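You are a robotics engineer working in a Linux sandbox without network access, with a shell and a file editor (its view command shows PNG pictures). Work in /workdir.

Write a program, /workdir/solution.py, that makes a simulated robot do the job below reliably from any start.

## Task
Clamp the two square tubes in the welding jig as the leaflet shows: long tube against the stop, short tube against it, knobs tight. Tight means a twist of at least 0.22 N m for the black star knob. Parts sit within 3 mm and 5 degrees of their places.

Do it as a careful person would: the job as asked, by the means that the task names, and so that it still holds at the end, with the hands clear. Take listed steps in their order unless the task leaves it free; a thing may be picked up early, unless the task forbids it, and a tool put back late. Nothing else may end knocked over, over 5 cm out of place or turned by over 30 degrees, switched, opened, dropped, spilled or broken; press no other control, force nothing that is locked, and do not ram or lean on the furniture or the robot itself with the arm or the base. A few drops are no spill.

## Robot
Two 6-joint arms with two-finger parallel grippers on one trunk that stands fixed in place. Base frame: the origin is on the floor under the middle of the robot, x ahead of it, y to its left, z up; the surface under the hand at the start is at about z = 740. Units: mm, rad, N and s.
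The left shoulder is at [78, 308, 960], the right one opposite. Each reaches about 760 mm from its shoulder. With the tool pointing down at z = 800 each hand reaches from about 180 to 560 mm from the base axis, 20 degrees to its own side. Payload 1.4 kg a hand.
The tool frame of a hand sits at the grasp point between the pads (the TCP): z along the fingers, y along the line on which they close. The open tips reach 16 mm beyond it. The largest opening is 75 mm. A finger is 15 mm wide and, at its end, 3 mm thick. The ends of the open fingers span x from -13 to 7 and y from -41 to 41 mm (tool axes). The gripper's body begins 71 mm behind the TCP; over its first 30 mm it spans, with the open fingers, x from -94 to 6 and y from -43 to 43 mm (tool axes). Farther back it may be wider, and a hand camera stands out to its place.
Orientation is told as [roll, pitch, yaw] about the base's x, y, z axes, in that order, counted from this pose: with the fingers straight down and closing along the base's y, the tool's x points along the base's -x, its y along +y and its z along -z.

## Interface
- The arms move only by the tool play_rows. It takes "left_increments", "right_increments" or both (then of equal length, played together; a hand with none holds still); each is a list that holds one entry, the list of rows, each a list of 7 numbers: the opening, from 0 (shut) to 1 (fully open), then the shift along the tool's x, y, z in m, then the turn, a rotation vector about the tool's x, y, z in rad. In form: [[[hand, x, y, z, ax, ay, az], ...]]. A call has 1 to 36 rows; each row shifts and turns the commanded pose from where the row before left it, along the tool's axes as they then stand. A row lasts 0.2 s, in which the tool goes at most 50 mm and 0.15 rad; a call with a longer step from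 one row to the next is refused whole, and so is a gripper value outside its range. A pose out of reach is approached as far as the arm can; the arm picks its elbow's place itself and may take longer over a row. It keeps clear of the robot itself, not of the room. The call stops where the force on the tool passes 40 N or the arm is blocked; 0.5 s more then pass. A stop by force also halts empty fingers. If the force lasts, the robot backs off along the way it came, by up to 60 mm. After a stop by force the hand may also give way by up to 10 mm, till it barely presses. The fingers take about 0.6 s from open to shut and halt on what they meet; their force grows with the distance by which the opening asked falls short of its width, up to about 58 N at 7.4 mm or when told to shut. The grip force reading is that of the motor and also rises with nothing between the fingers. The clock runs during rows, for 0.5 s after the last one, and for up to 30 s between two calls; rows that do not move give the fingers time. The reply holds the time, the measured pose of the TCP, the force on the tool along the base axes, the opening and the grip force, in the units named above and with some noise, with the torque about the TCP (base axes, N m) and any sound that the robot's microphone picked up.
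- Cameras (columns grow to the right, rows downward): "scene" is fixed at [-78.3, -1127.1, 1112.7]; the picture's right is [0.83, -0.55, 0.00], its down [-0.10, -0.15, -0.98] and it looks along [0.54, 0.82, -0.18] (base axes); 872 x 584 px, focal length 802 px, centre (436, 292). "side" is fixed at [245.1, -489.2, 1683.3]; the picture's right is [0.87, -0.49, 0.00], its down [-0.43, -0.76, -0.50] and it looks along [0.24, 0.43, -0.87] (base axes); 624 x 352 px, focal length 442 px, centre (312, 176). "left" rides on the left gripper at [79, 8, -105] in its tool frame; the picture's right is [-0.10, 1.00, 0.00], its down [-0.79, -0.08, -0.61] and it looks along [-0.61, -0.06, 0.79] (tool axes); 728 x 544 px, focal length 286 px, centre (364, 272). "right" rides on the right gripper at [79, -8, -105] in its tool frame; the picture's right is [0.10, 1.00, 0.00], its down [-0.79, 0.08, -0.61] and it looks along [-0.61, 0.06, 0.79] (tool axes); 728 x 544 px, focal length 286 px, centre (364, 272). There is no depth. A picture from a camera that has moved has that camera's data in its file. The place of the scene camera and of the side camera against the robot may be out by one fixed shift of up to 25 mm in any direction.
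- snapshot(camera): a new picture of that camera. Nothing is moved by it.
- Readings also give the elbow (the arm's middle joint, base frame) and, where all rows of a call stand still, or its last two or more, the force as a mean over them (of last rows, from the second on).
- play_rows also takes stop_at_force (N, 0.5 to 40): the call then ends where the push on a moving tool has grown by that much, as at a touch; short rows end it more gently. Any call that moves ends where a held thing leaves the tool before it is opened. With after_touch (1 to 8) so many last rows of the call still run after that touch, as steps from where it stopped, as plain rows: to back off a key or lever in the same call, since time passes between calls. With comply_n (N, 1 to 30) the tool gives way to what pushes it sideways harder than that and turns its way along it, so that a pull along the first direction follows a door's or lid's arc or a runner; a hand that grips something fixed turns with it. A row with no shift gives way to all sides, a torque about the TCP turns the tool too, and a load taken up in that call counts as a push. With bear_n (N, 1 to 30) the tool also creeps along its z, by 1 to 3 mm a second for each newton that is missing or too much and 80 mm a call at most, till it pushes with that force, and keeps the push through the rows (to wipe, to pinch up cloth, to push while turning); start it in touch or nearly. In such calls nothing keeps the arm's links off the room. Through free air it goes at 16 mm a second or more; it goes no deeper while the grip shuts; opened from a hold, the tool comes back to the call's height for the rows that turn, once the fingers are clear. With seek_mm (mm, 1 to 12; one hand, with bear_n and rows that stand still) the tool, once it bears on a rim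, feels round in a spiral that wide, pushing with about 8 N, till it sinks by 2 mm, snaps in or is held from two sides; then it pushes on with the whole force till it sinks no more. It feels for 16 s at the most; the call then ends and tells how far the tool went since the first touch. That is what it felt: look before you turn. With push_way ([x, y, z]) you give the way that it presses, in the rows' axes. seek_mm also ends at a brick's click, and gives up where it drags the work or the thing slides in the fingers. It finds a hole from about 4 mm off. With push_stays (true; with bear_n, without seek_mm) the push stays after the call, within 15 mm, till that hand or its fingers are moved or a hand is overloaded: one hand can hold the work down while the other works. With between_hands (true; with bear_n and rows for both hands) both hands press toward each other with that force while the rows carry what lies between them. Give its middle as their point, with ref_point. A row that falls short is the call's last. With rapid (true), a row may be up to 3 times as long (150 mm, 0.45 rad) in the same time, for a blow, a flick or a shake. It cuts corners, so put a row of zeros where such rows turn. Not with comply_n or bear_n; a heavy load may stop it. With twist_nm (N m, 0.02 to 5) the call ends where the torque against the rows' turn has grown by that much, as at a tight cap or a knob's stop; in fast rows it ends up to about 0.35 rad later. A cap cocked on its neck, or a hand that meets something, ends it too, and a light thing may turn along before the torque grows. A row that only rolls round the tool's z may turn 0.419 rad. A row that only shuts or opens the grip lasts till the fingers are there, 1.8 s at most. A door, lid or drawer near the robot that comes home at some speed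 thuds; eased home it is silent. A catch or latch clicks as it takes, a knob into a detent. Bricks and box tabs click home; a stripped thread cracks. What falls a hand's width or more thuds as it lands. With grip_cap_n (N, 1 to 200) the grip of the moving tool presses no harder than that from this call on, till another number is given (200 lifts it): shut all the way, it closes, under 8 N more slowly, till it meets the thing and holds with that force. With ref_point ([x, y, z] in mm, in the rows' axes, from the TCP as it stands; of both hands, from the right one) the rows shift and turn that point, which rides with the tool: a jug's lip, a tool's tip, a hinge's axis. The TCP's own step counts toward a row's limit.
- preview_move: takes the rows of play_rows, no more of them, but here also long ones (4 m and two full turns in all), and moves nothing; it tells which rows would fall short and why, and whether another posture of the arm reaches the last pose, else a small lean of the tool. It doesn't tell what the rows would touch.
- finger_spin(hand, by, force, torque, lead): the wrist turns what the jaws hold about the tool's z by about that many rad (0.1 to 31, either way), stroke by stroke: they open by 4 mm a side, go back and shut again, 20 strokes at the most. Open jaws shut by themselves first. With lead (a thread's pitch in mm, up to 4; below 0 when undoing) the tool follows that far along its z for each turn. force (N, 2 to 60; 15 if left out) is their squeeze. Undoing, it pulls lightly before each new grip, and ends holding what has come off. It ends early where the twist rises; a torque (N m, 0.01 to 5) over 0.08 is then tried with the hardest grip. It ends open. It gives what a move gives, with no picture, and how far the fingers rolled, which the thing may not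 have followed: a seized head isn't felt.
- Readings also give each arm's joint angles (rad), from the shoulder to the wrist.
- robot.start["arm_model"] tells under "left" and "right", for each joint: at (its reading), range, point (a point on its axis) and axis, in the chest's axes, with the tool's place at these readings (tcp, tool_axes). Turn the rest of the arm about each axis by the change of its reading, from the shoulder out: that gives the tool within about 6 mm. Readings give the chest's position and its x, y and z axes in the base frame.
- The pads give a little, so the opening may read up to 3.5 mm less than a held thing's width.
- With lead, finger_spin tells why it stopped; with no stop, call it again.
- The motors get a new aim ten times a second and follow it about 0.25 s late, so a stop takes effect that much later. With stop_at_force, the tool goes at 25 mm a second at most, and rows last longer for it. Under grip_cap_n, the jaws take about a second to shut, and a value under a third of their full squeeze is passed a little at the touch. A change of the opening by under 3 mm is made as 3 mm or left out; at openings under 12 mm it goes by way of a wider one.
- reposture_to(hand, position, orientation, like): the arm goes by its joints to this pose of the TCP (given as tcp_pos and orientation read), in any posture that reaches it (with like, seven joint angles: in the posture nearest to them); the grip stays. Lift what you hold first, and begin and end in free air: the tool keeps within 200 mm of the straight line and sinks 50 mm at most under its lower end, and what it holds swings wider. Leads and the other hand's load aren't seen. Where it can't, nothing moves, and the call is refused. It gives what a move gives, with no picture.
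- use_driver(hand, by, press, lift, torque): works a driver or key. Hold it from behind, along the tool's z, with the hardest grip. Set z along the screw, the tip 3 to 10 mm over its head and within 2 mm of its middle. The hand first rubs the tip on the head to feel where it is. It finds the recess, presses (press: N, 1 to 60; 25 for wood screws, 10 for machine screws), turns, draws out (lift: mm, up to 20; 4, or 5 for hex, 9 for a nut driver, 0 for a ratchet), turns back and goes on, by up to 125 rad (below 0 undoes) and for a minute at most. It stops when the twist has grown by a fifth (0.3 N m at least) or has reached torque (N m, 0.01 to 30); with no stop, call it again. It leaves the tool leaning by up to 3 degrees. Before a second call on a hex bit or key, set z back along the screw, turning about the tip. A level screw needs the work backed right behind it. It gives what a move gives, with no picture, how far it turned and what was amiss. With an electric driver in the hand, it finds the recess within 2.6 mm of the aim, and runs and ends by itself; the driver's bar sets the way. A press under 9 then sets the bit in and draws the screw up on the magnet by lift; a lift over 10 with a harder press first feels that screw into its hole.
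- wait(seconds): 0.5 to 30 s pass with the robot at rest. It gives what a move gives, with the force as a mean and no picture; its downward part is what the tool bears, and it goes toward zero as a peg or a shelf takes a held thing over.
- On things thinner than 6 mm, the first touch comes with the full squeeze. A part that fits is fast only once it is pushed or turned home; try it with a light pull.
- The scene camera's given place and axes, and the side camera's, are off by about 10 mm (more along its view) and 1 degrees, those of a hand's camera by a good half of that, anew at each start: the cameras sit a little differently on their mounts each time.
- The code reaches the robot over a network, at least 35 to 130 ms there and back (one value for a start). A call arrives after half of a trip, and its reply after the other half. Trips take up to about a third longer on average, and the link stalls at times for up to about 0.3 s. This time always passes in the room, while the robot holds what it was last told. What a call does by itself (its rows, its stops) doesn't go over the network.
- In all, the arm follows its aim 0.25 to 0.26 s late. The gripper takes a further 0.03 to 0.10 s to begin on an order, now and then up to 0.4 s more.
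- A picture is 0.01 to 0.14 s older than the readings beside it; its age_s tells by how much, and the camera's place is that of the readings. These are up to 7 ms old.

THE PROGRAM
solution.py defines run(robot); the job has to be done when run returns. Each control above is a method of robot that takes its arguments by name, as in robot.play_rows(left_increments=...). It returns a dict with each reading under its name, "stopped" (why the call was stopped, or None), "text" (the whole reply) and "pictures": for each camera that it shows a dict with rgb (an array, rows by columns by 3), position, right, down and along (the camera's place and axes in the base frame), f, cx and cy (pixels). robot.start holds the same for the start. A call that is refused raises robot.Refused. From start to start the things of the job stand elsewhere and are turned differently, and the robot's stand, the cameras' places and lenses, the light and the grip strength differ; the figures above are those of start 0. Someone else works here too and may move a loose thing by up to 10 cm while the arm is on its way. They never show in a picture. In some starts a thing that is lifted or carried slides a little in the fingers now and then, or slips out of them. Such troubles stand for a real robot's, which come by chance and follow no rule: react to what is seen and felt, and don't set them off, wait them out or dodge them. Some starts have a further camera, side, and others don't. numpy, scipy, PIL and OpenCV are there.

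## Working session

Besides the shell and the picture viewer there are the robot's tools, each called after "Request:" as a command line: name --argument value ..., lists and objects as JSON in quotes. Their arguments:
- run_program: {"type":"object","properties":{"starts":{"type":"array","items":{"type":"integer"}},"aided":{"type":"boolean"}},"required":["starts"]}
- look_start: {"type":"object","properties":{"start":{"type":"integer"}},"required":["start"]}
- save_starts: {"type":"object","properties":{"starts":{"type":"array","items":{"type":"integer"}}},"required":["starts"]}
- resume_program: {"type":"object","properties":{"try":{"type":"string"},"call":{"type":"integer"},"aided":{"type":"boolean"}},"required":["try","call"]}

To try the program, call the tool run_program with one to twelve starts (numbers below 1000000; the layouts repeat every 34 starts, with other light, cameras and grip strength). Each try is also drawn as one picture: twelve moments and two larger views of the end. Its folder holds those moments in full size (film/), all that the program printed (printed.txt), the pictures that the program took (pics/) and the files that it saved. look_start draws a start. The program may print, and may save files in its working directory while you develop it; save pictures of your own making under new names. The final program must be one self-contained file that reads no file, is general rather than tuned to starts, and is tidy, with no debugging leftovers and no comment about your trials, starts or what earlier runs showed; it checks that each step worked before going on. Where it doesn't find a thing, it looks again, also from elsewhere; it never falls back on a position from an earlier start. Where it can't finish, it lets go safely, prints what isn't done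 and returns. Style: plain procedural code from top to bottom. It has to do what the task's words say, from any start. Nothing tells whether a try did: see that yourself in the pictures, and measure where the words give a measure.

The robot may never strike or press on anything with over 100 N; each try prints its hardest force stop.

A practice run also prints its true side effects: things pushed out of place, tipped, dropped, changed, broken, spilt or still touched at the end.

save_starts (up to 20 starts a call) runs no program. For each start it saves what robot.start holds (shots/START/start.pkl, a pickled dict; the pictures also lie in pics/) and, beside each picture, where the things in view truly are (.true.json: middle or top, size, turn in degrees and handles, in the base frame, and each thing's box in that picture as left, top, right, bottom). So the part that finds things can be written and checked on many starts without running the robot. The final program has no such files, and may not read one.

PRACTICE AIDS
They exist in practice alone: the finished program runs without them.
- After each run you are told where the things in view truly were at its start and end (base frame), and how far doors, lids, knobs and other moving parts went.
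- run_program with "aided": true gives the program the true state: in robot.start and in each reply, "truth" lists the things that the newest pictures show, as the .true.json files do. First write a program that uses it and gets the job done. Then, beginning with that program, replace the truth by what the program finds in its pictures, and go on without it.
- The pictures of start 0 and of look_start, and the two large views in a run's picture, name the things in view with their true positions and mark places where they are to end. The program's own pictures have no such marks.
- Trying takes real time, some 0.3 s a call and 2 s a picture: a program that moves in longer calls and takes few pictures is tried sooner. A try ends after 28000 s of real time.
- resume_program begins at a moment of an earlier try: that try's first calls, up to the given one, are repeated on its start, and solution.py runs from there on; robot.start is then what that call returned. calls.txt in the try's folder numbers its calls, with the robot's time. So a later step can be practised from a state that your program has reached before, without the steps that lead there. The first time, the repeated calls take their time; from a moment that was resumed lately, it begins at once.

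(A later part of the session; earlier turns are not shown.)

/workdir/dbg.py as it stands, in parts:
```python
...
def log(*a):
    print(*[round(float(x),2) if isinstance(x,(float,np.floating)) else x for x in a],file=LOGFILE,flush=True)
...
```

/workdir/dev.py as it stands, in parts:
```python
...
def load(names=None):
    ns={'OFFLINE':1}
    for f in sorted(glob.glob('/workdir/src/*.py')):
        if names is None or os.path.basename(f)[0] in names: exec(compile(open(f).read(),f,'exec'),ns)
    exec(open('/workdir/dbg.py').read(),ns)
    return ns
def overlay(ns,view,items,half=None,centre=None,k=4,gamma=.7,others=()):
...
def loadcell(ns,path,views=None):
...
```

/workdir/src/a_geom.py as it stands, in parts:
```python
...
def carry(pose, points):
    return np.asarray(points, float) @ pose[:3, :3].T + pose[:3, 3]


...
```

```bash
cd /workdir && grep -n "long tube" runs/031_start102/log.txt | head -3; awk '/^long tube/{f=1} f' runs/031_start102/log.txt | cut -c1-200 | head -90
```

```text
38:   cand long tube False [ 180. -305.] score 0.8 1507 tint 1.42 [ 176.44 -305.13  -16.4 ] 0.73
199:long tube right 18.53 direct 25 no 3 tilt [-35.93  24.57] [ 176.44 -305.13  -13.23] 0.73
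200:  refit long tube 0.37 285 [ 10.5  -12.8   -0.42   1.15   0.81   1.43]
long tube right 18.53 direct 25 no 3 tilt [-35.93  24.57] [ 176.44 -305.13  -13.23] 0.73
  refit long tube 0.37 285 [ 10.5  -12.8   -0.42   1.15   0.81   1.43]
  refit long tube 0.41 588 [13.85 -9.07 -3.34  0.43 -0.05  0.39]
SETBACK the long tube is no longer where it was
== checkpoint 289 stage t 465.0 479.3 views 85 MB 407 cpu 68.93
   cand long tube False [ 188.94 -300.13] score 0.49 909 tint 1.16 [ 196.52 -340.56  -16.84] 1.45
   cand long tube False [ 196.52 -340.56] score 0.62 835 tint 1.39 [ 206.08 -382.98  -17.05] 1.41
   cand long tube True [ 188.94 -300.13] score 0.6 848 tint 1.31 [ 204.71 -375.13  -17.54] 1.46
   cand long tube True [ 204.71 -375.13] score 0.78 707 tint 1.13 [ 208.66 -396.37  -17.31] 1.45
  plate 0.0 0 [0. 0. 0. 0. 0. 0.]
  in place 0.0 0 [0. 0. 0. 0. 0. 0.] 0.0
  plate 0.93 207 [ 1.27 -0.2  -0.43  0.06  0.01 -0.07]
  plate 0.92 238 [ 0.27  1.51 -0.07  0.11  0.04  0.03]
  in place 0.88 307 [ 0.28  0.15 -0.15 -0.15  0.01 -0.17] 11.63
  plate 0.92 238 [ 0.24  1.51 -0.07  0.11  0.05  0.03]
  in place 0.87 146 [-0.   -0.37 -0.19  0.12  0.05 -0.42] 8.05
  plate 0.92 238 [ 0.23  1.48 -0.08  0.11  0.05  0.03]
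  in place 0.81 154 [ 0.03 -0.2   0.21 -0.26 -0.09 -1.01] 5.84
  plate 0.92 238 [ 0.21  1.47 -0.09  0.12  0.04  0.03]
  in place 0.86 140 [ 0.11 -0.11  0.07  0.04  0.09 -0.43] 8.51
long tube right 23.27 direct 25 no 4 tilt [-36.2  27.4] [ 208.66 -396.37  -12.82] 1.45
  refit long tube 0.6 275 [-2.68  3.99 -1.57  0.49  0.96  0.6 ]
  at grip [-0.82  0.28 -1.35 -0.04 -0.21 -0.07] [-0.3 -0.9 -0.6] slant 33.0
  closed [ 9.08  3.94  0.4  -0.05 -1.67  0.11] 0.0 [ 2.  -0.2  0.4] 44.9
SETBACK the long tube was not gripped as meant
== checkpoint 315 stage t 465.0 528.7 views 96 MB 407 cpu 84.51
   cand long tube False [ 223.48 -414.87] score 0.77 914 tint 1.49 [ 219.94 -400.83  -18.11] 1.56
  plate 0.89 90 [ 5.66 -0.   -0.86  0.16  0.06  0.12]
  in place 0.84 78 [-0.97 -0.15  0.65 -0.15 -0.72  8.27] 6.91
  plate 0.95 202 [ 0.9   0.13  0.09 -0.01 -0.01 -0.03]
  plate 0.93 204 [-0.25  0.56 -0.87  0.01  0.05  0.01]
  in place 0.85 391 [ 0.33  0.32 -0.02  0.02 -0.12 -0.02] 21.59
  plate 0.94 204 [-0.23  0.55 -0.87  0.01  0.05  0.01]
  in place 0.75 122 [ 0.06  0.04 -0.28  0.29 -0.12 -0.91] 8.18
  plate 0.93 204 [-0.21  0.54 -0.86  0.02  0.05  0.01]
  in place 0.83 89 [ 0.27 -0.17 -0.27 -0.05  0.22 -0.49] 5.77
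  plate 0.94 203 [-0.3   0.55 -0.88  0.01  0.05  0.01]
  in place 0.8 163 [ 0.03  0.09 -0.17  0.2   0.61 -0.35] 2.51
long tube right 27.25 direct 25 no 4 tilt [-35.54  32.15] [ 219.94 -400.83  -12.41] 1.56
  refit long tube 0.65 218 [-9.63  3.03 -0.15 -1.7   2.17 -1.87]
  at grip [ 0.5  -1.1  -0.05 -0.22 -0.32 -0.02] [-4.4 -0.2  1.6] slant 39.0
  closed [ 9.82  4.37 -4.    0.12 -2.71 -0.08] 0.0 [ 1.1  0.  -0.1] 44.5
SETBACK the long tube was not gripped as meant
== checkpoint 341 stage t 465.0 571.0 views 107 MB 407 cpu 92.46
   cand long tube False [ 227.82 -402.8 ] score 0.82 899 tint 1.71 [ 224.21 -402.56  -16.48] 1.46
  plate 0.0 0 [0. 0. 0. 0. 0. 0.]
  in place 0.0 0 [0. 0. 0. 0. 0. 0.] 0.0
  plate 0.93 255 [ 2.93  0.63  1.58  0.15 -0.09 -0.19]
  plate 0.94 306 [-1.06  1.34 -0.02  0.13  0.01  0.04]
  in place 0.85 323 [ 0.24  0.22 -0.21  0.21  0.03 -0.22] 17.26
  plate 0.94 306 [-0.97  1.22 -0.17  0.13  0.02  0.03]
  in place 0.88 131 [ 0.   -0.25  0.5   0.06 -0.03 -0.6 ] 8.63
  plate 0.94 306 [-0.95  1.21 -0.18  0.13  0.02  0.03]
  in place 0.89 105 [ 0.2  -0.07  0.77 -0.55 -0.54  0.47] 7.14
  plate 0.94 306 [-0.94  1.18 -0.2   0.12  0.02  0.03]
  in place 0.87 106 [ 0.15 -0.1   0.27  0.17 -0.02 -0.57] 9.31
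long tube left inf direct 25 no 0 tilt [0. 0.] [ 224.21 -402.56  -12.72] 1.46
SETBACK the long tube lies where no grip takes it to its place
== checkpoint 357 stage t 465.0 592.0 views 117 MB 407 cpu 97.3
   cand long tube False [ 226.71 -402.56] score 0.79 919 tint 1.22 [ 224.6 -403.3  -16.5] 1.68
  plate 0.0 0 [0. 0. 0. 0. 0. 0.]
  in place 0.0 0 [0. 0. 0. 0. 0. 0.] 0.0
  plate 0.95 197 [ 0.39  0.3  -0.59  0.06  0.02 -0.05]
  plate 0.91 208 [-0.63  1.43 -0.52  0.08  0.04 -0.04]
  in place 0.86 280 [ 0.24  0.14 -0.1  -0.23  0.22 -0.07] 14.3
  plate 0.91 208 [-0.44  1.23 -0.32  0.09  0.03 -0.05]
  in place 0.89 145 [-0.08 -0.32  0.17 -0.06  0.05 -0.28] 9.37
  plate 0.91 208 [-0.42  1.22 -0.32  0.09  0.03 -0.06]
  in place 0.83 153 [ 0.03 -0.12  0.2  -0.22  0.01 -0.62] 4.66
  plate 0.91 208 [-0.43  1.21 -0.23  0.09  0.03 -0.05]
  in place 0.81 169 [ 0.19 -0.11  0.12 -0.23  0.09 -0.21] 8.84
long tube left inf direct 25 no 0 tilt [0. 0.] [ 224.6  -403.3   -12.96] 1.68
SETBACK the long tube lies where no grip takes it to its place
== checkpoint 373 stage t 465.0 616.4 views 127 MB 407 cpu 101.9
   cand long tube False [ 224.6 -400.8] score 0.79 943 tint 1.0 [ 223.46 -403.27  -16.81] 1.9
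  plate 0.0 0 [0. 0. 0. 0. 0. 0.]
  in place 0.0 0 [0. 0. 0. 0. 0. 0.] 0.0
  plate 0.95 198 [ 1.05  0.63 -0.14  0.06  0.03 -0.06]
  plate 0.91 228 [-0.27  0.73 -0.55  0.03  0.05 -0.06]
  in place 0.87 272 [ 0.27  0.1  -0.12 -0.29  0.14 -0.29] 13.66
  plate 0.91 228 [-0.31  0.72 -0.56  0.03  0.06 -0.06]
  in place 0.86 172 [-0.05 -0.38  0.15 -0.11 -0.01 -0.38] 9.4
  plate 0.91 228 [-0.36  0.73 -0.55  0.05  0.07 -0.05]
  in place 0.82 154 [ 0.   -0.15  0.03 -0.1   0.12 -0.15] 4.2
  plate 0.91 228 [-0.37  0.7  -0.58  0.04  0.07 -0.05]
  in place 0.81 158 [ 0.18 -0.09  0.04  0.04  0.23 -0.55] 8.43
long tube left inf direct 25 no 0 tilt [0. 0.] [ 223.46 -403.27  -12.75] 1.9
SETBACK the long tube lies where no grip takes it to its place
== checkpoint 389 stage t 465.0 639.7 views 137 MB 407 cpu 106.52
   cand long tube False [ 223.46 -405.77] score 0.8 914 tint 1.25 [ 222.78 -402.87  -17.03] 1.73
```

View /workdir/runs/031_start102/film.png

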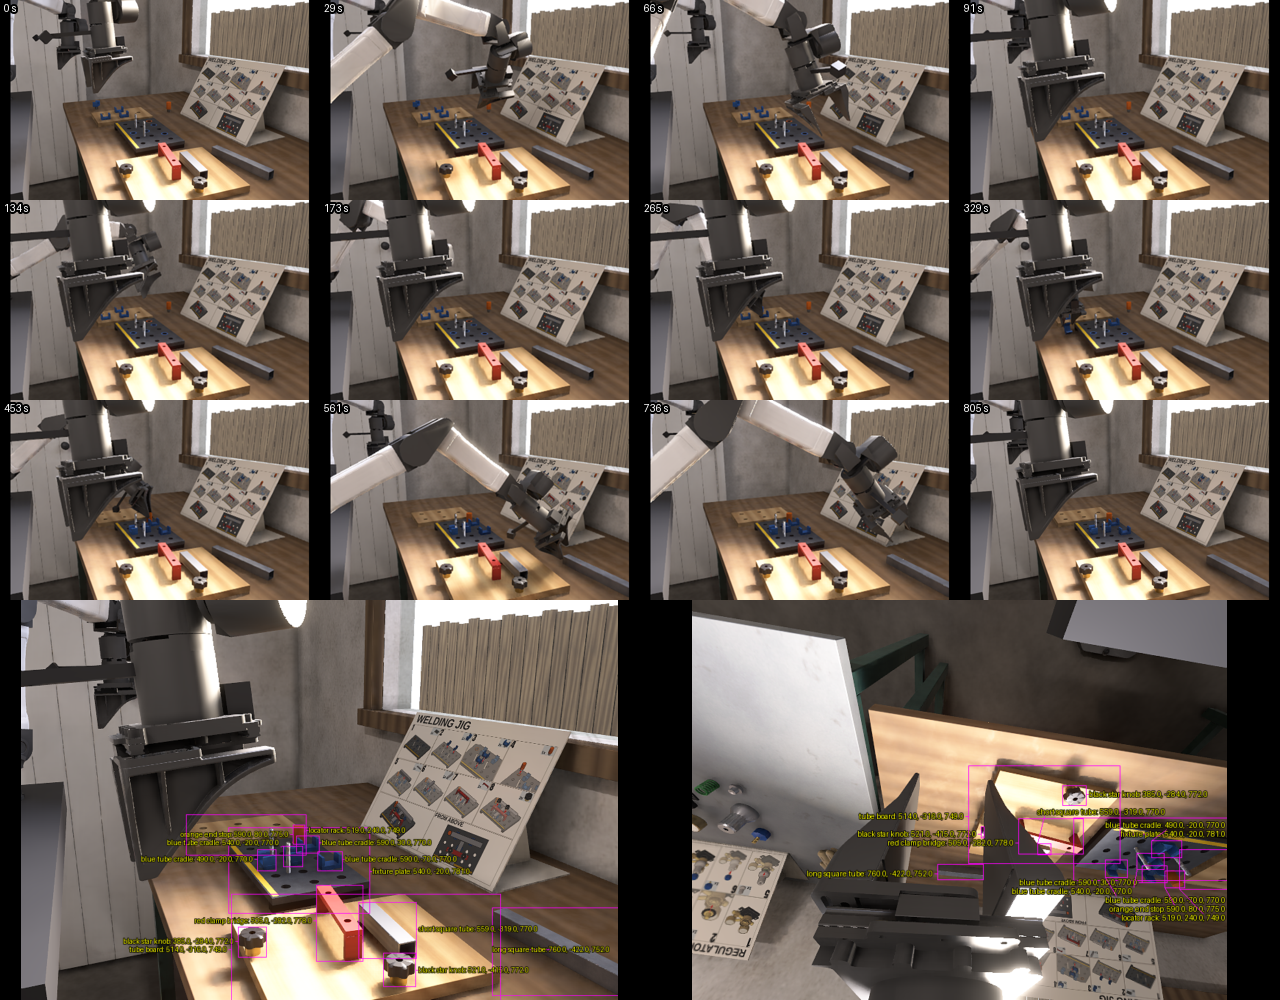

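```bash
cd /workdir && for f in runs/0[23]*/log.txt; do grep -A1 "at grip" $f | awk -v f=$f '/slant/{s=$NF; getline; if (s>1) print s, f, $0}' ; done | sort -n | cut -c1-150; echo; grep -B6 -A6 SETBACK runs/031_start109/log.txt | cut -c1-170
```

```text
8.0 runs/024_start0/log.txt   closed [-1.94  0.46 -0.75 -0.24  0.33 -0.01] 24.8 [0.1 0.4 0. ] 58.0
8.0 runs/025_start11/log.txt   closed [-0.54 -0.31 -0.21 -0.    0.15 -0.01] 24.8 [0.5 0.9 1.1] 59.1
8.0 runs/025_start15/log.txt   closed [ 0.41  0.41  2.66 -0.31 -0.55  0.5 ] 24.9 [-0.8  0.   0.1] 53.9
8.0 runs/025_start7/log.txt   closed [ 1.96  1.37  1.36 -0.16 -0.62 -0.18] 25.1 [ 0.3 -0.8 -0.2] 54.0
8.0 runs/026_start14/log.txt   closed [ 0.86  1.3   0.82  0.08 -0.16  0.24] 24.9 [ 0.  -0.2 -0.4] 54.3
8.0 runs/026_start7/log.txt   closed [ 1.39  1.29  0.38  0.05 -0.61 -0.02] 24.7 [0.2 1.2 0.1] 53.8
8.0 runs/031_start104/log.txt   closed [ 0.24  0.02  0.67  0.14 -0.04  0.04] 24.8 [-0.7 -0.3  0.1] 52.1
8.0 runs/031_start106/log.txt   closed [-0.18  1.22  1.13  0.    0.04  0.33] 24.8 [-0.9  0.5 -0.6] 56.2
8.0 runs/031_start109/log.txt   closed [ 8.27 -0.26  4.97 -0.01 -1.92 -0.09] 38.9 [ 1.9 -0.9  2.1] 0.0
16.0 runs/020_start5/log.txt   closed [-1.22  1.44  1.86  0.51  0.48  0.21] 24.8 [-1.4  0.3 -0.1] 60.7
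16.0 runs/025_start14/log.txt   closed [ 3.72  0.29 -0.33 -0.22 -0.61  0.26] 24.9 [0.4 0.2 1.1] 54.1
16.0 runs/026_start12/log.txt   closed [ 3.02  1.02 -3.93 -0.2  -0.64 -0.17] 25.0 [1.6 0.8 0.1] 51.1
16.0 runs/026_start19/log.txt   closed [ 3.53 -0.39  1.31  0.04 -0.61  0.31] 24.8 [-0.4 -1.2  1.4] 52.4
16.0 runs/028_start25/log.txt   closed [ 1.15 -0.14 -1.27 -0.21 -0.02  0.27] 38.4 [-0.9  1.6  2.8] 56.5
16.0 runs/031_start107/log.txt   closed [ 1.56  0.76 -3.09  0.21 -0.27 -0.04] 25.0 [ 0.   0.1 -0.2] 60.8
16.9 runs/020_start28/log.txt   closed [ 3.46 -1.43  4.99 -0.09 -1.06 -0.19] 21.8 [ 0.9 -0.7 -0.3] 60.4
27.0 runs/024_start0/log.txt   closed [13.95  4.26  8.53  0.6  -3.49 -0.09] 24.2 [-4.4 -0.5  2.8] 58.2
28.0 runs/020_start0/log.txt   closed [ -9.15   0.07 -17.28  -0.22   1.93   0.11] 44.0 [ 3.4 -0.3 -1.4] 0.1
28.0 runs/020_start0/log.txt   closed [ 1.03  1.03  5.78  0.12 -2.57  0.43] 0.0 [-3.5 -1.2 -0.1] 43.4
33.0 runs/031_start102/log.txt   closed [ 9.08  3.94  0.4  -0.05 -1.67  0.11] 0.0 [ 2.  -0.2  0.4] 44.9
34.0 runs/020_start0/log.txt   closed [ 4.47  0.36 11.63  0.29 -1.5  -0.26] 0.0 [-1.8  0.1  2.2] 44.2
39.0 runs/031_start102/log.txt   closed [ 9.82  4.37 -4.    0.12 -2.71 -0.08] 0.0 [ 1.1  0.  -0.1] 44.5

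== checkpoint 166 step t 299.6 96.4 views 60 MB 418 cpu 60.96
cradle left 1.98 direct 22 no 1 tilt [-4.12 -0.4 ] [-197.22  334.9   -10.12] 0.42
  refit cradle 0.87 136 [ 1.29  0.61  0.09  0.13  0.06 -0.31]
  at grip [-0.6  -0.16 -1.51 -0.23  0.06 -0.02] [ 2.1  0.3 -1.7] slant 0.0
  closed [-0.11  0.33 -1.54 -0.1  -0.07  0.08] 21.4 [1.  0.1 0. ] 54.4
  stopped: stopped in row 12 (left hand): the held thing left the tool; the commanded pose is now the measured one []
SETBACK the cradle slipped out of the fingers
== checkpoint 174 stage t 315.3 96.4 views 61 MB 418 cpu 61.31
  refit rack 0.95 340 [-0.01 -0.15  0.26  0.14 -0.06 -0.01]
  refit stop 0.89 247 [-0.38 -0.18  0.37  0.48 -0.29 -2.16]
   cand cradle False [ -6.31 245.13] score 0.82 911 tint 0.97 [-16.4  242.64  10.54] 89.85
  plate 0.93 88 [ 0.2  -0.3   0.36  0.02 -0.04 -0.01]
  in place 0.0 0 [0. 0. 0. 0. 0. 0.] 0.0
--
  in place 0.89 56 [-0.09  0.04 -0.24  0.45  0.71 -0.  ] 4.97
== checkpoint 243 step t 420.2 96.4 views 78 MB 418 cpu 69.78
long tube right 6.86 direct 25 no 1 tilt [-23.83   5.06] [  91.08 -287.39    4.69] 2.26
  refit long tube 0.63 163 [ 0.76  1.6  -0.19  3.19 -7.46 -0.1 ]
  at grip [ 8.27 -0.26  4.97 -0.01 -1.92 -0.09] [ 1.9 -0.9  2.1] slant 8.0
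  closed [ 8.27 -0.26  4.97 -0.01 -1.92 -0.09] 38.9 [ 1.9 -0.9  2.1] 0.0
SETBACK the long tube was not gripped as meant
== checkpoint 253 stage t 425.1 438.7 views 79 MB 418 cpu 70.78
  refit board 0.94 224 [ 0.96 -0.28 -0.35 -0.   -0.07  0.03]
  refit bridge 0.91 628 [ 0.53  0.02 -0.48  0.15  0.26  0.06]
  refit short tube 0.81 652 [ 0.48  0.22 -1.42  0.06 -1.51  0.03]
   cand long tube False [  51.84 -283.29] score 0.89 602 tint 1.41 [  50.06 -301.8     1.74] 2.34
  plate 0.93 101 [ 0.16 -0.02 -0.09  0.04  0.    0.01]
```

```bash
cd /workdir && grep -n -B70 -A3 "SETBACK the knob" runs/031_start106/log.txt | grep -v stage | cut -c1-170 | head -70; awk '/^knob/{f=1} f' runs/031_start106/log.txt | grep -v "stage\|twist\|plate" | head -30 | cut -c1-170
```

```text
356-  seen at 14.14 [ 2.67  2.49 14.72  1.62 -0.85  0.16]
357-  in hand 54.62 0.51 62 [-0.    0.01  0.7  -0.    1.54 -0.12] width 33.9
358-  touch off [ 2.7   2.53 14.18  0.08 -0.95  0.21]
360-  in hand None 0.54 64 [-0.24 -0.01 -0.41 -0.01 -1.82  0.09] width 33.9
361-  plate 0.93 92 [-0.45  0.33  0.   -0.02 -0.01 -0.03]
362-  seen at 13.81 [ 3.43  4.53 14.61  2.67 -0.68  0.24]
363-  in hand 54.52 0.5 64 [ 0.04 -0.    0.57  0.02  1.39 -0.06] width 33.9
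364-  touch off [ 3.46  4.5  14.12  1.27 -0.74  0.23]
366-  in hand None 0.53 64 [-0.2  -0.03 -0.18  0.04 -1.24 -0.06] width 33.9
367-  plate 0.93 94 [-0.39  0.17 -0.08 -0.   -0.01  0.01]
368-  seen at 14.37 [ 2.7   3.99 14.63  1.94 -1.14  0.03]
369-  in hand 54.42 0.5 63 [ 0.   -0.01  0.58  0.07  1.41 -0.18] width 33.9
370-  touch off [ 2.78  3.98 14.15  0.54 -1.32  0.05]
372-  in hand None 0.56 62 [-0.26 -0.04 -0.04 -0.   -1.11 -0.07] width 33.9
373-  plate 0.93 94 [-0.    0.11 -0.04 -0.03 -0.02 -0.01]
374-  seen at 14.1 [ 2.99  2.89 14.67  2.13 -0.79  0.36]
375-  in hand 54.47 0.52 64 [-0.08  0.01  0.63 -0.01  1.32 -0.02] width 33.9
376-  touch off [ 2.99  3.   14.23  0.81 -0.79  0.36]
378-  in hand None 0.53 61 [-0.13 -0.03 -0.03  0.07 -0.59 -0.06] width 33.9
379-  plate 0.93 94 [-0.78  0.3   0.19 -0.01  0.01 -0.  ]
380-  seen at 14.19 [ 4.01  4.55 14.22  1.33 -0.85  0.08]
381-  in hand 54.7 0.52 61 [-0.04 -0.05  0.35  0.05  0.97 -0.04] width 33.9
382-  touch off [ 4.08  4.52 13.95  0.36 -0.91  0.05]
384-  in hand None 0.56 60 [-0.16  0.02 -0.05 -0.02 -1.01  0.02] width 33.9
385-  plate 0.92 97 [-0.93  0.72  0.19 -0.01 -0.02 -0.  ]
386-  seen at 13.99 [ 1.35  3.17 14.32  1.79 -0.8  -0.03]
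387-  in hand 54.69 0.55 62 [-0.1   0.05  0.44 -0.03  0.78 -0.02] width 33.9
388-  touch off [ 1.29  3.31 14.05  1.   -0.79 -0.  ]
390-  in hand None 0.53 61 [-0.06  0.03 -0.06 -0.03 -0.4   0.02] width 33.9
391-  plate 0.93 98 [-0.37  0.37  0.22 -0.03 -0.02  0.  ]
392-  seen at 13.93 [ 3.64  2.82 14.32  1.12 -0.75  0.01]
393-  in hand 54.73 0.53 62 [-0.06  0.    0.38  0.07  0.89 -0.07] width 33.9
394-  touch off [ 3.68  2.85 14.03  0.24 -0.84 -0.01]
396-  in hand None 0.56 61 [-0.09  0.04 -0.12 -0.03 -1.04  0.05] width 33.9
397-  plate 0.93 94 [-0.41  0.45  0.04 -0.03 -0.01 -0.02]
398-  seen at 13.72 [ 1.76  4.66 14.16  1.59 -0.63  0.18]
399-  in hand 54.56 0.55 62 [-0.08  0.04  0.3  -0.02  0.63  0.  ] width 33.9
400-  touch off [ 1.72  4.72 13.96  0.95 -0.61  0.19]
402-  in hand None 0.53 62 [-0.1  -0.03 -0.01 -0.   -0.67 -0.01] width 33.9
403-  plate 0.93 103 [-0.42  0.39  0.06  0.   -0.04  0.01]
404-  seen at 14.05 [ 3.61  1.38 14.3   1.3  -1.03 -0.02]
405-  in hand 54.54 0.52 60 [-0.08 -0.01  0.42  0.02  0.98 -0.04] width 33.9
406-  touch off [ 3.64  1.42 13.99  0.31 -1.07 -0.02]
408-  in hand None 0.53 61 [-0.04 -0.09 -0.08  0.1  -0.3   0.01] width 33.9
409-  plate 0.92 98 [-0.56  0.35  0.06 -0.01 -0.02  0.01]
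410-  seen at 13.89 [ 5.65  3.28 14.08  0.82 -1.   -0.09]
411-  in hand 54.55 0.53 61 [-0.06 -0.05  0.28  0.08  0.69 -0.01] width 33.9
412-  touch off [ 5.73  3.29 13.88  0.14 -1.06 -0.15]
414-  in hand None 0.54 60 [-0.07 -0.   -0.    0.08 -0.54 -0.08] width 33.9
415-  plate 0.93 99 [-0.54  0.22  0.03 -0.01 -0.02  0.01]
416-  seen at 14.0 [ 2.04  2.96 14.09  1.04 -1.15  0.17]
417-  in hand 54.53 0.53 61 [-0.09  0.06  0.29  0.02  0.66 -0.05] width 33.9
418-  touch off [ 1.99  3.02 13.9   0.39 -1.2   0.18]
420-  in hand None 0.53 61 [-0.07 -0.04  0.04  0.12 -0.38 -0.02] width 33.9
421-  plate 0.93 103 [-0.48  0.16 -0.02 -0.03 -0.01 -0.05]
422-  seen at 13.77 [ 3.86  1.64 13.95  1.   -0.76  0.13]
423-  in hand 54.5 0.53 61 [-0.06 -0.02  0.25  0.08  0.52 -0.03] width 33.9
424-  touch off [ 3.91  1.69 13.78  0.48 -0.84  0.08]
426:SETBACK the knob doesn't go into its place
427-  in hand None 0.51 61 [-0.14  0.02 -0.04  0.08 -1.31 -0.25] width 33.9
knob left 0.95 direct 31.5 no 0 tilt [-23.89   0.59] [-140.58 -238.38   -8.22] 0.6
  refit knob 0.78 147 [ 1.36  1.25  0.27 -0.65  0.6  -1.43]
  at grip [ 1.11  0.48  0.19 -0.04 -0.09  0.05] [ 0.1 -0.6  0.1] slant 0.0
  closed [ 0.7  -0.2  -0.01 -0.09 -0.11  0.04] 33.9 [ 0.5 -0.5  0.4] 55.7
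  in hand None 0.8 118 [-0.12  0.37 -0.81  0.27 -0.32 -0.19] width 33.9
  seen at inf [-0.05  0.42 27.31 -0.18 -0.19  0.15]
  seated after 1 7.23
strokes left 0.9 290.0 470.0 tilt [-12.   0.] [-2.43  0.   27.64]
  stroke 7.03 33.6 [0.18 1.11 0.51 0.   0.01 0.68] [ 0.7 -0.4  2.3] [-0.01, 0.11, 0.05]
  stroke 6.4 33.6 [-0.51 -0.59 -1.36 -0.21  0.09  0.62] [ 1.8 -0.2  0.4] [0.0, 0.1, 0.1]
  stroke 5.78 33.6 [-0.11  0.31 -0.96  0.15  0.06  0.38] [-1.   1.3  1.2] [0.0, -0.03, 0.0]
  stroke 5.15 33.6 [ 0.01  1.   -0.83  0.23 -0.2   0.3 ] [-0.7  0.1  1.7] [0.05, 0.06, 0.06]
  stroke 4.53 33.6 [ 0.    0.4  -2.11  0.21 -0.07  0.57] [-0.1 -0.1  1.3] [0.11, 0.09, 0.06]
  stroke 3.9 33.6 [-0.01  1.4  -0.09  0.3  -0.01  0.44] [-1.5  0.9  0.9] [0.02, -0.02, 0.05]
  stroke 3.28 33.6 [0.2  1.   0.24 0.2  0.04 0.49] [-2.2  1.6 -0.1] [-0.07, -0.14, 0.03]
  stroke 2.65 33.6 [ 0.4   1.12  0.86  0.21 -0.09  0.17] [-0.6  1.3 -0.6] [0.12, 0.01, 0.02]
  stroke 2.03 33.6 [-0.1   1.01  0.08  0.26 -0.1   0.51] [ 0.1 -0.1 -0.6] [0.14, 0.23, 0.03]
  stroke 1.4 33.6 [ 0.22  1.21 -0.8   0.31 -0.    0.26] [-2.   0.9  0.8] [-0.06, -0.33, 0.03]
  stroke 0.78 33.6 [ 0.01  1.21 -0.27  0.26 -0.1   0.79] [ 0.6  0.9 -0.9] [0.22, 0.33, 0.06]
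  stroke 0.15 33.6 [ 0.1   0.7  -0.24  0.11 -0.02  1.19] [0.4 0.5 0.5] [0.17, 0.28, 0.08]
  stopped: stopped in row 3 (left hand): the torque grew by the amount asked; the commanded pose is now the measured one []
  stroke -0.47 33.6 [ -2.79  -5.33   0.82   0.03   0.35 159.97] [ 0.3 -0.5 -0.4] [-0.11, -0.21, 0.55]
  in place 0.75 114 [ 0.17 -0.    0.44  0.44 -0.86  0.  ] 6.61
== checkpoint 473 step t 881.6 587.6 views 103 MB 407 cpu 73.23
knob right 2.83 direct 35.4 no 1 tilt [29.48 -8.26] [ -93.13 -444.46   -9.45] 89.83
  refit knob 0.75 101 [-1.8  -0.95  0.04 -0.47  0.58  0.23]
  at grip [-0.22  1.55 -1.25  0.27  0.04 -0.05] [-0.2 -0.4 -1. ] slant 0.0
  closed [-0.33  1.35 -1.25  0.26 -0.01  0.09] 33.9 [ 0.1 -0.7  0.4] 55.6
  in hand None 0.54 61 [-0.68 -0.01 -0.4  -0.05 -5.8   0.38] width 33.9
  seen at inf [-0.8   0.66 25.38  5.55  0.69 -0.42]
```

```bash
cd /workdir && sed -n 335,356p runs/031_start106/log.txt | cut -c1-150; sed -n 426,470p runs/031_start106/log.txt | grep -v "stage \|twist\|plate" | cut -c1-150; cat t36.py
```

```text
    stage -7.0 [ 2.91  2.27 14.42  0.76 -0.66  0.11] [0.1 0.1 1.2]
  in hand None 0.56 68 [-0.46 -0.06 -0.79 -0.06 -3.36  0.  ] width 33.9
  plate 0.93 90 [-0.49  0.09  0.03 -0.    0.01 -0.  ]
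  seen at 14.42 [ 2.38  4.11 15.5   4.11 -0.66  0.26]
  in hand 54.53 0.48 68 [ 0.29  0.08  1.06 -0.    3.1  -0.05] width 33.9
  touch off [ 2.34  3.76 14.44  1.01 -0.71  0.23]
    stage -7.0 [ 3.26  2.08 14.77  0.73 -0.98 -0.08] [-0.9 -0.5  1.7]
  in hand None 0.55 68 [-0.53 -0.06 -0.72 -0.07 -3.34  0.07] width 33.9
  plate 0.93 92 [-0.65  0.34  0.12  0.   -0.    0.02]
  seen at 14.77 [ 4.    3.45 15.73  4.14 -0.88  0.12]
  in hand 54.62 0.48 68 [ 0.3   0.06  1.25  0.02  3.65 -0.2 ] width 33.9
  touch off [ 4.02  3.07 14.49  0.49 -1.06  0.14]
    stage -7.0 [ 3.79  1.94 14.27  0.7  -0.94  0.06] [-0.8 -0.7  2.3]
  in hand None 0.53 68 [-0.22 -0.02 -0.15  0.05 -0.46 -0.09] width 33.9
  plate 0.94 89 [-0.3   0.24  0.15 -0.01 -0.    0.01]
  seen at 14.27 [ 3.34  4.31 14.67  1.17 -1.08  0.16]
  in hand 54.65 0.52 65 [-0.    0.05  0.63  0.02  1.27 -0.04] width 33.9
  touch off [ 3.32  4.38 14.2  -0.11 -1.13  0.13]
    stage -7.0 [ 2.75  2.3  14.14  0.75 -0.76  0.07] [-1.2  0.6  1.7]
  in hand None 0.54 65 [-0.15 -0.02 -0.2  -0.04 -0.89 -0.09] width 33.9
  plate 0.94 94 [-0.58  0.09  0.1  -0.01  0.   -0.01]
  seen at 14.14 [ 2.67  2.49 14.72  1.62 -0.85  0.16]
SETBACK the knob doesn't go into its place
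  in hand None 0.51 61 [-0.14  0.02 -0.04  0.08 -1.31 -0.25] width 33.9
knob right 1.11 direct 31.5 no 0 tilt [-24.   0.] [ -62.11 -203.23   -7.53] 0.0
  refit knob 0.75 133 [-5.64  9.4   0.25  0.81 -0.27 -2.37]
  at grip [ 1.23  0.95  1.21  0.04 -0.02 -0.11] [-0.7 -0.4  1.2] slant 0.0
  closed [ 1.22  0.45  1.31  0.04 -0.14 -0.1 ] 33.9 [ 0.4 -0.4  1.5] 56.2
  in hand None 0.72 120 [-0.43 -0.15 -0.28  0.19  0.29 -0.05] width 33.9
  seen at inf [ 0.53 -0.15 26.83 -0.35 -0.08  0.01]
  seated after 1 6.92
strokes left 1.43 300.0 480.0 tilt [-20.   0.] [-3.33  0.   27.24]
  stroke 6.84 33.2 [-0.62 -0.26 -1.28  0.19 -0.04  0.22] [-1.2  0.1 -0.2] [0.06, -0.03, -0.01]
  stroke 6.22 32.9 [-1.71 -1.97  1.67 -0.09  0.16  0.39] [-1.7  0.9  0.7] [0.04, -0.02, 0.02]
  stroke 5.59 33.2 [-1.58 -1.76 -1.03  0.14  0.2  -0.  ] [-2.6  0.9  0.1] [-0.08, -0.17, 0.0]
  stroke 4.97 33.2 [-1.5  -2.03 -2.26  0.48  0.19 -0.87] [-5.5  1.8 -0.2] [-0.24, -0.87, -0.05]
  stroke 4.34 33.2 [-1.66 -2.27 -1.08  0.14  0.21 -0.01] [-2.2 -0.8 -0.2] [-0.08, -0.43, 0.0]
  stroke 3.72 33.2 [-1.89 -2.45 -0.16  0.14  0.19 -0.18] [-2.8 -0.3 -0.7] [0.0, -0.47, 0.04]
  stroke 3.09 33.2 [-2.05 -2.57  1.27  0.14  0.21 -0.12] [-1.9 -0.5  0.1] [0.05, -0.16, -0.02]
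  stroke 2.47 33.6 [-1.58 -2.44  0.66  0.43  0.12 -0.89] [-4.9  0.4 -0.6] [-0.28, -0.91, -0.03]
  stroke 1.84 33.9 [-1.87 -2.54 -1.64  0.54  0.29 -1.07] [-4.6  0.7 -0.4] [-0.3, -0.83, -0.03]
  stroke 1.22 33.9 [-1.49 -1.94 -0.29  0.47 -0.03 -0.68] [-3.8  1.   0.3] [-0.1, -0.39, -0.07]
  stroke 0.59 33.9 [-2.03 -2.56  0.56  0.25  0.25 -0.72] [-4.9  1.8  0.9] [-0.27, -0.81, -0.01]
  stopped: stopped in row 36 (left hand): the torque grew by the amount asked; the commanded pose is now the measured one []
  stroke -0.03 33.9 [-2.26 -2.12  0.19  0.26  0.4  -6.24] [-3.5  0.1  1.2] [-0.09, -0.53, 0.51]
  stopped: stopped in row 2 (left hand): the torque grew by the amount asked; the commanded pose is now the measured one []
  stroke -0.66 33.9 [ -3.06  -5.22  -3.57  -0.28   0.47 170.87] [ 3.  -2.3 -1.2] [0.22, 0.26, 0.66]
  in place 0.78 114 [ 0.14  0.01  0.22  0.33 -0.82  0.  ] 6.77
== checkpoint 698 step t 1348.5 1083.2 views 129 MB 407 cpu 88.33
from dev import *
ns=load();globals().update(ns)
c=loadcell(ns,f'runs/{sys.argv[1]}/cell.pkl');ix=eval(sys.argv[2]);ims=[cv2.resize(show(c.views[i]),None,fx=.68,fy=.68,interpolation=cv2.INTER_AREA) for i in ix];ims+=[ims[0]*0]*(-len(ims)%3)
cv2.imwrite('o.png',np.vstack([np.hstack(ims[i:i+3]) for i in range(0,len(ims),3)]))
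```

```bash
cd /workdir && cat > t47.py <<'EOF'
from dev import *
ns=load();globals().update(ns)
c=loadcell(ns,'runs/031_start106/cell.pkl')
ims=[]
for i in (103,104,105,115):
    v=c.views[i]
    ims.append(overlay(ns,v,[],70,carry(v.tool,[0,0,12]),4))
cv2.imwrite('o.png',np.vstack([np.hstack(ims[:2]),np.hstack(ims[2:])]))
EOF
python3 t47.py
```

```text
(no output)
```

View /workdir/o.png

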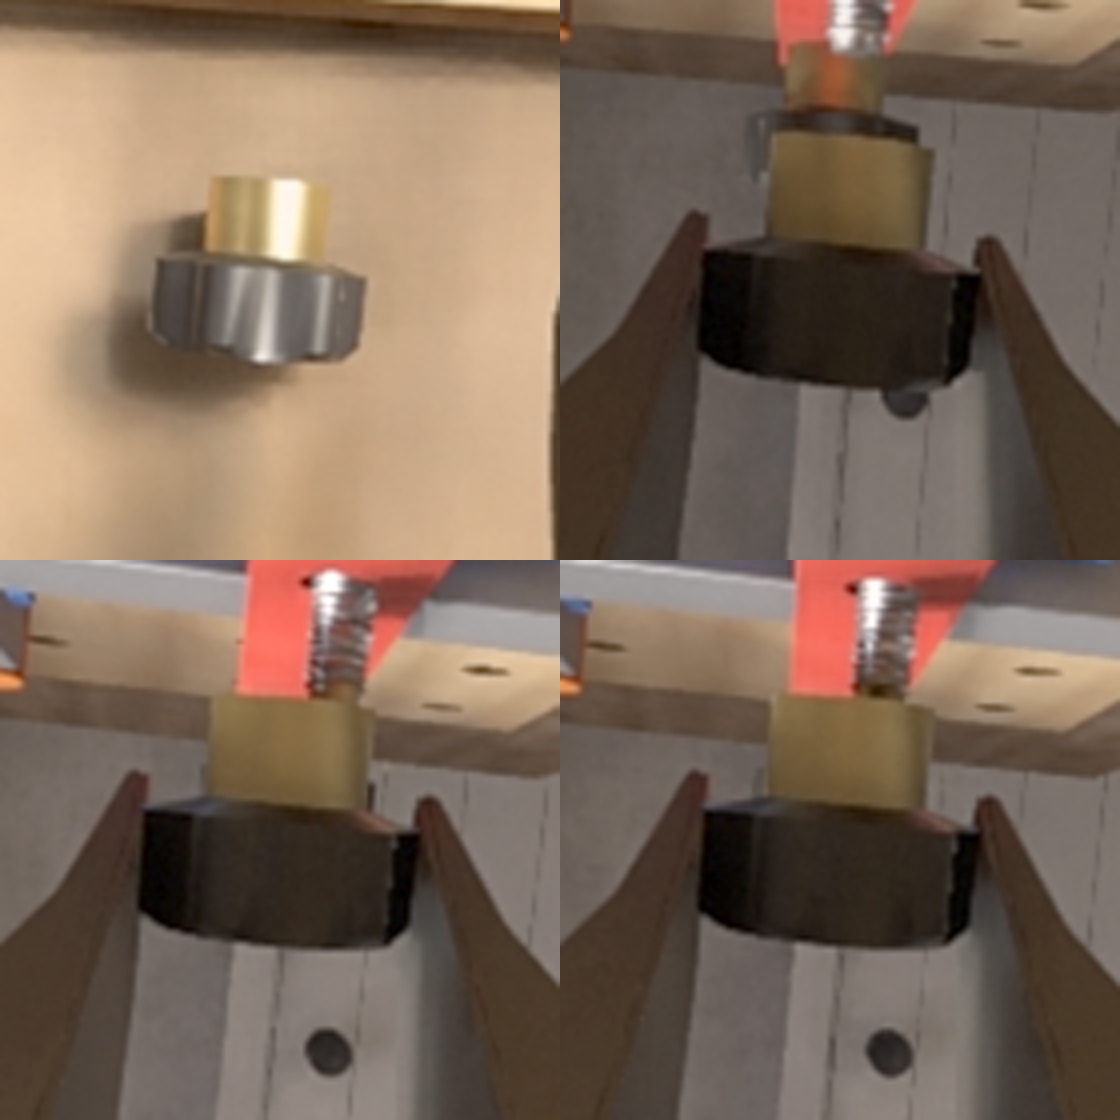

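```bash
cd /workdir && cat > t48.py <<'EOF'
import glob,re,collections
st=collections.defaultdict(collections.Counter)
for p in sorted(glob.glob('runs/02[68]*/log.txt')+glob.glob('runs/03*/log.txt')):
    kind=None;seen=[]
    for l in open(p):
        m=re.match(r'(cradle|stop|knob|long tube|short tube|bridge) (left|right)',l)
        if m:kind=m[1];seen=[]
        if l.startswith('  seen at'):seen.append(l.split('[')[1].split()[:2])
        if 'seated after' in l or "doesn't go" in l:
            n=int(l.split()[2]) if 'seated' in l else 99
            st[kind][n]+=1
            if n>2:print(p[5:17],kind,n,' '.join('(%.1f,%.1f)'%tuple(map(float,s)) for s in seen[:9]))
for k in st:print(k,sorted(st[k].items()))
EOF
python3 t48.py
```

```text
026_start10/ cradle 3 
026_start12/ cradle 3 
026_start12/ long tube 8 
026_start12/ bridge 4 
026_start14/ cradle 3 
026_start16/ bridge 5 
026_start18/ cradle 3 
026_start19/ stop 5 
026_start19/ knob 5 
026_start20/ cradle 7 
026_start21/ long tube 99 
026_start23/ cradle 7 
026_start7/l cradle 10 
026_start7/l cradle 4 
026_start7/l cradle 5 
026_start7/l stop 4 
026_start7/l knob 99 
026_start7/l knob 14 
026_start7/l knob 99 
026_start7/l knob 14 
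028_start16/ knob 3 (1.0,-1.6) (3.8,0.8) (-0.1,0.5)
028_start21/ cradle 5 (0.7,-0.2) (0.2,1.7) (2.4,-1.5) (0.5,-0.2) (0.8,-2.6)
028_start21/ cradle 4 (-1.3,0.4) (2.4,0.9) (1.9,-0.3) (2.0,-0.9)
028_start25/ stop 7 (-1.9,2.0) (0.9,-0.7) (0.9,-0.9) (0.6,-0.7) (3.9,-3.4) (-0.1,0.2) (4.2,-2.3)
028_start25/ knob 6 (2.0,-2.0) (0.9,1.9) (1.2,1.0) (-0.3,2.0) (1.1,0.1) (-1.6,1.7)
028_start33/ cradle 15 (-3.0,2.8) (0.1,-1.4) (1.8,-3.1) (1.3,-3.4) (0.8,-2.9) (1.0,-2.3) (1.8,-3.0) (1.5,-2.3) (1.7,-2.4)
028_start33/ stop 10 (-2.3,-1.6) (1.1,-1.1) (1.2,-1.3) (1.2,-1.2) (-0.2,-0.3) (3.9,-2.8) (2.9,-2.5) (1.1,-0.9) (1.2,-1.3)
028_start64/ stop 3 (-1.8,-1.6) (-0.1,0.9) (2.4,-0.1)
028_start64/ short tube 8 (-10.4,-0.6) (14.0,-0.1) (-4.4,1.6) (-0.8,1.5) (6.7,-8.8) (1.6,-4.5) (4.1,-2.6) (1.2,0.6)
031_start100 knob 3 (-0.7,-1.5) (0.9,0.3) (0.3,-0.5)
031_start101 cradle 7 (-0.1,2.1) (1.1,-2.5) (0.6,0.1) (1.7,-2.8) (1.5,-1.5) (-0.0,-1.1) (1.7,-2.8)
031_start102 cradle 5 (-2.9,4.9) (0.8,0.5) (4.3,-1.0) (0.2,-0.8) (4.8,-0.7)
031_start103 cradle 13 (-5.2,2.2) (4.6,-0.9) (0.6,-0.4) (2.8,-0.2) (3.4,-1.7) (1.2,-1.1) (4.8,-1.7) (0.5,-0.4) (3.8,-3.0)
031_start105 stop 3 (-1.6,1.5) (0.2,0.4) (4.3,-3.5)
031_start106 cradle 10 (-3.8,-0.2) (3.8,-1.0) (-0.1,0.0) (3.4,-1.7) (2.7,-1.7) (-0.1,-1.3) (5.4,-1.9) (0.2,-0.9) (3.4,-1.8)
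031_start106 stop 4 (-0.5,-0.9) (0.8,-1.0) (1.4,-2.6) (6.5,-1.6)
031_start106 knob 99 (-0.8,0.7) (4.3,4.8) (3.1,4.3) (1.0,3.8) (3.2,3.9) (2.4,4.1) (4.0,3.5) (3.3,4.3) (2.7,2.5)
031_start107 cradle 5 (-4.4,1.9) (2.6,1.2) (3.3,0.8) (3.4,0.5) (3.1,0.3)
031_start107 cradle 10 (-1.2,2.2) (2.2,1.5) (5.1,-0.2) (3.3,-0.5) (2.4,-0.6) (3.0,-0.7) (5.5,-2.1) (1.6,0.3) (4.4,0.3)
031_start107 cradle 5 (-3.4,1.0) (0.9,-0.3) (1.5,1.5) (0.9,1.2) (7.1,-0.7)
031_start108 cradle 13 (-2.6,-0.2) (0.5,0.4) (3.3,-0.8) (2.6,-1.2) (0.6,-0.9) (1.7,-0.3) (7.7,-1.7) (0.6,-0.5) (3.3,-2.7)
031_start108 cradle 10 (-2.1,1.9) (1.0,-0.1) (0.5,-0.5) (3.6,-1.8) (2.5,-1.4) (3.1,-3.0) (2.9,-3.1) (3.5,-0.8) (1.0,-1.9)
031_start108 cradle 5 (3.5,-1.0) (1.9,-0.3) (1.8,-0.4) (1.4,-1.1) (1.9,-1.4)
031_start109 knob 3 (0.1,-0.4) (2.3,2.4) (1.8,1.7)
cradle [(1, 85), (2, 12), (3, 4), (4, 2), (5, 6), (7, 3), (10, 4), (13, 2), (15, 1)]
stop [(1, 18), (2, 4), (3, 2), (4, 2), (5, 1), (7, 1), (10, 1)]
long tube [(1, 27), (8, 1), (99, 1)]
short tube [(1, 25), (8, 1)]
bridge [(1, 22), (2, 3), (4, 1), (5, 1)]
knob [(1, 44), (2, 3), (3, 3), (5, 1), (6, 1), (14, 2), (99, 3)]
```

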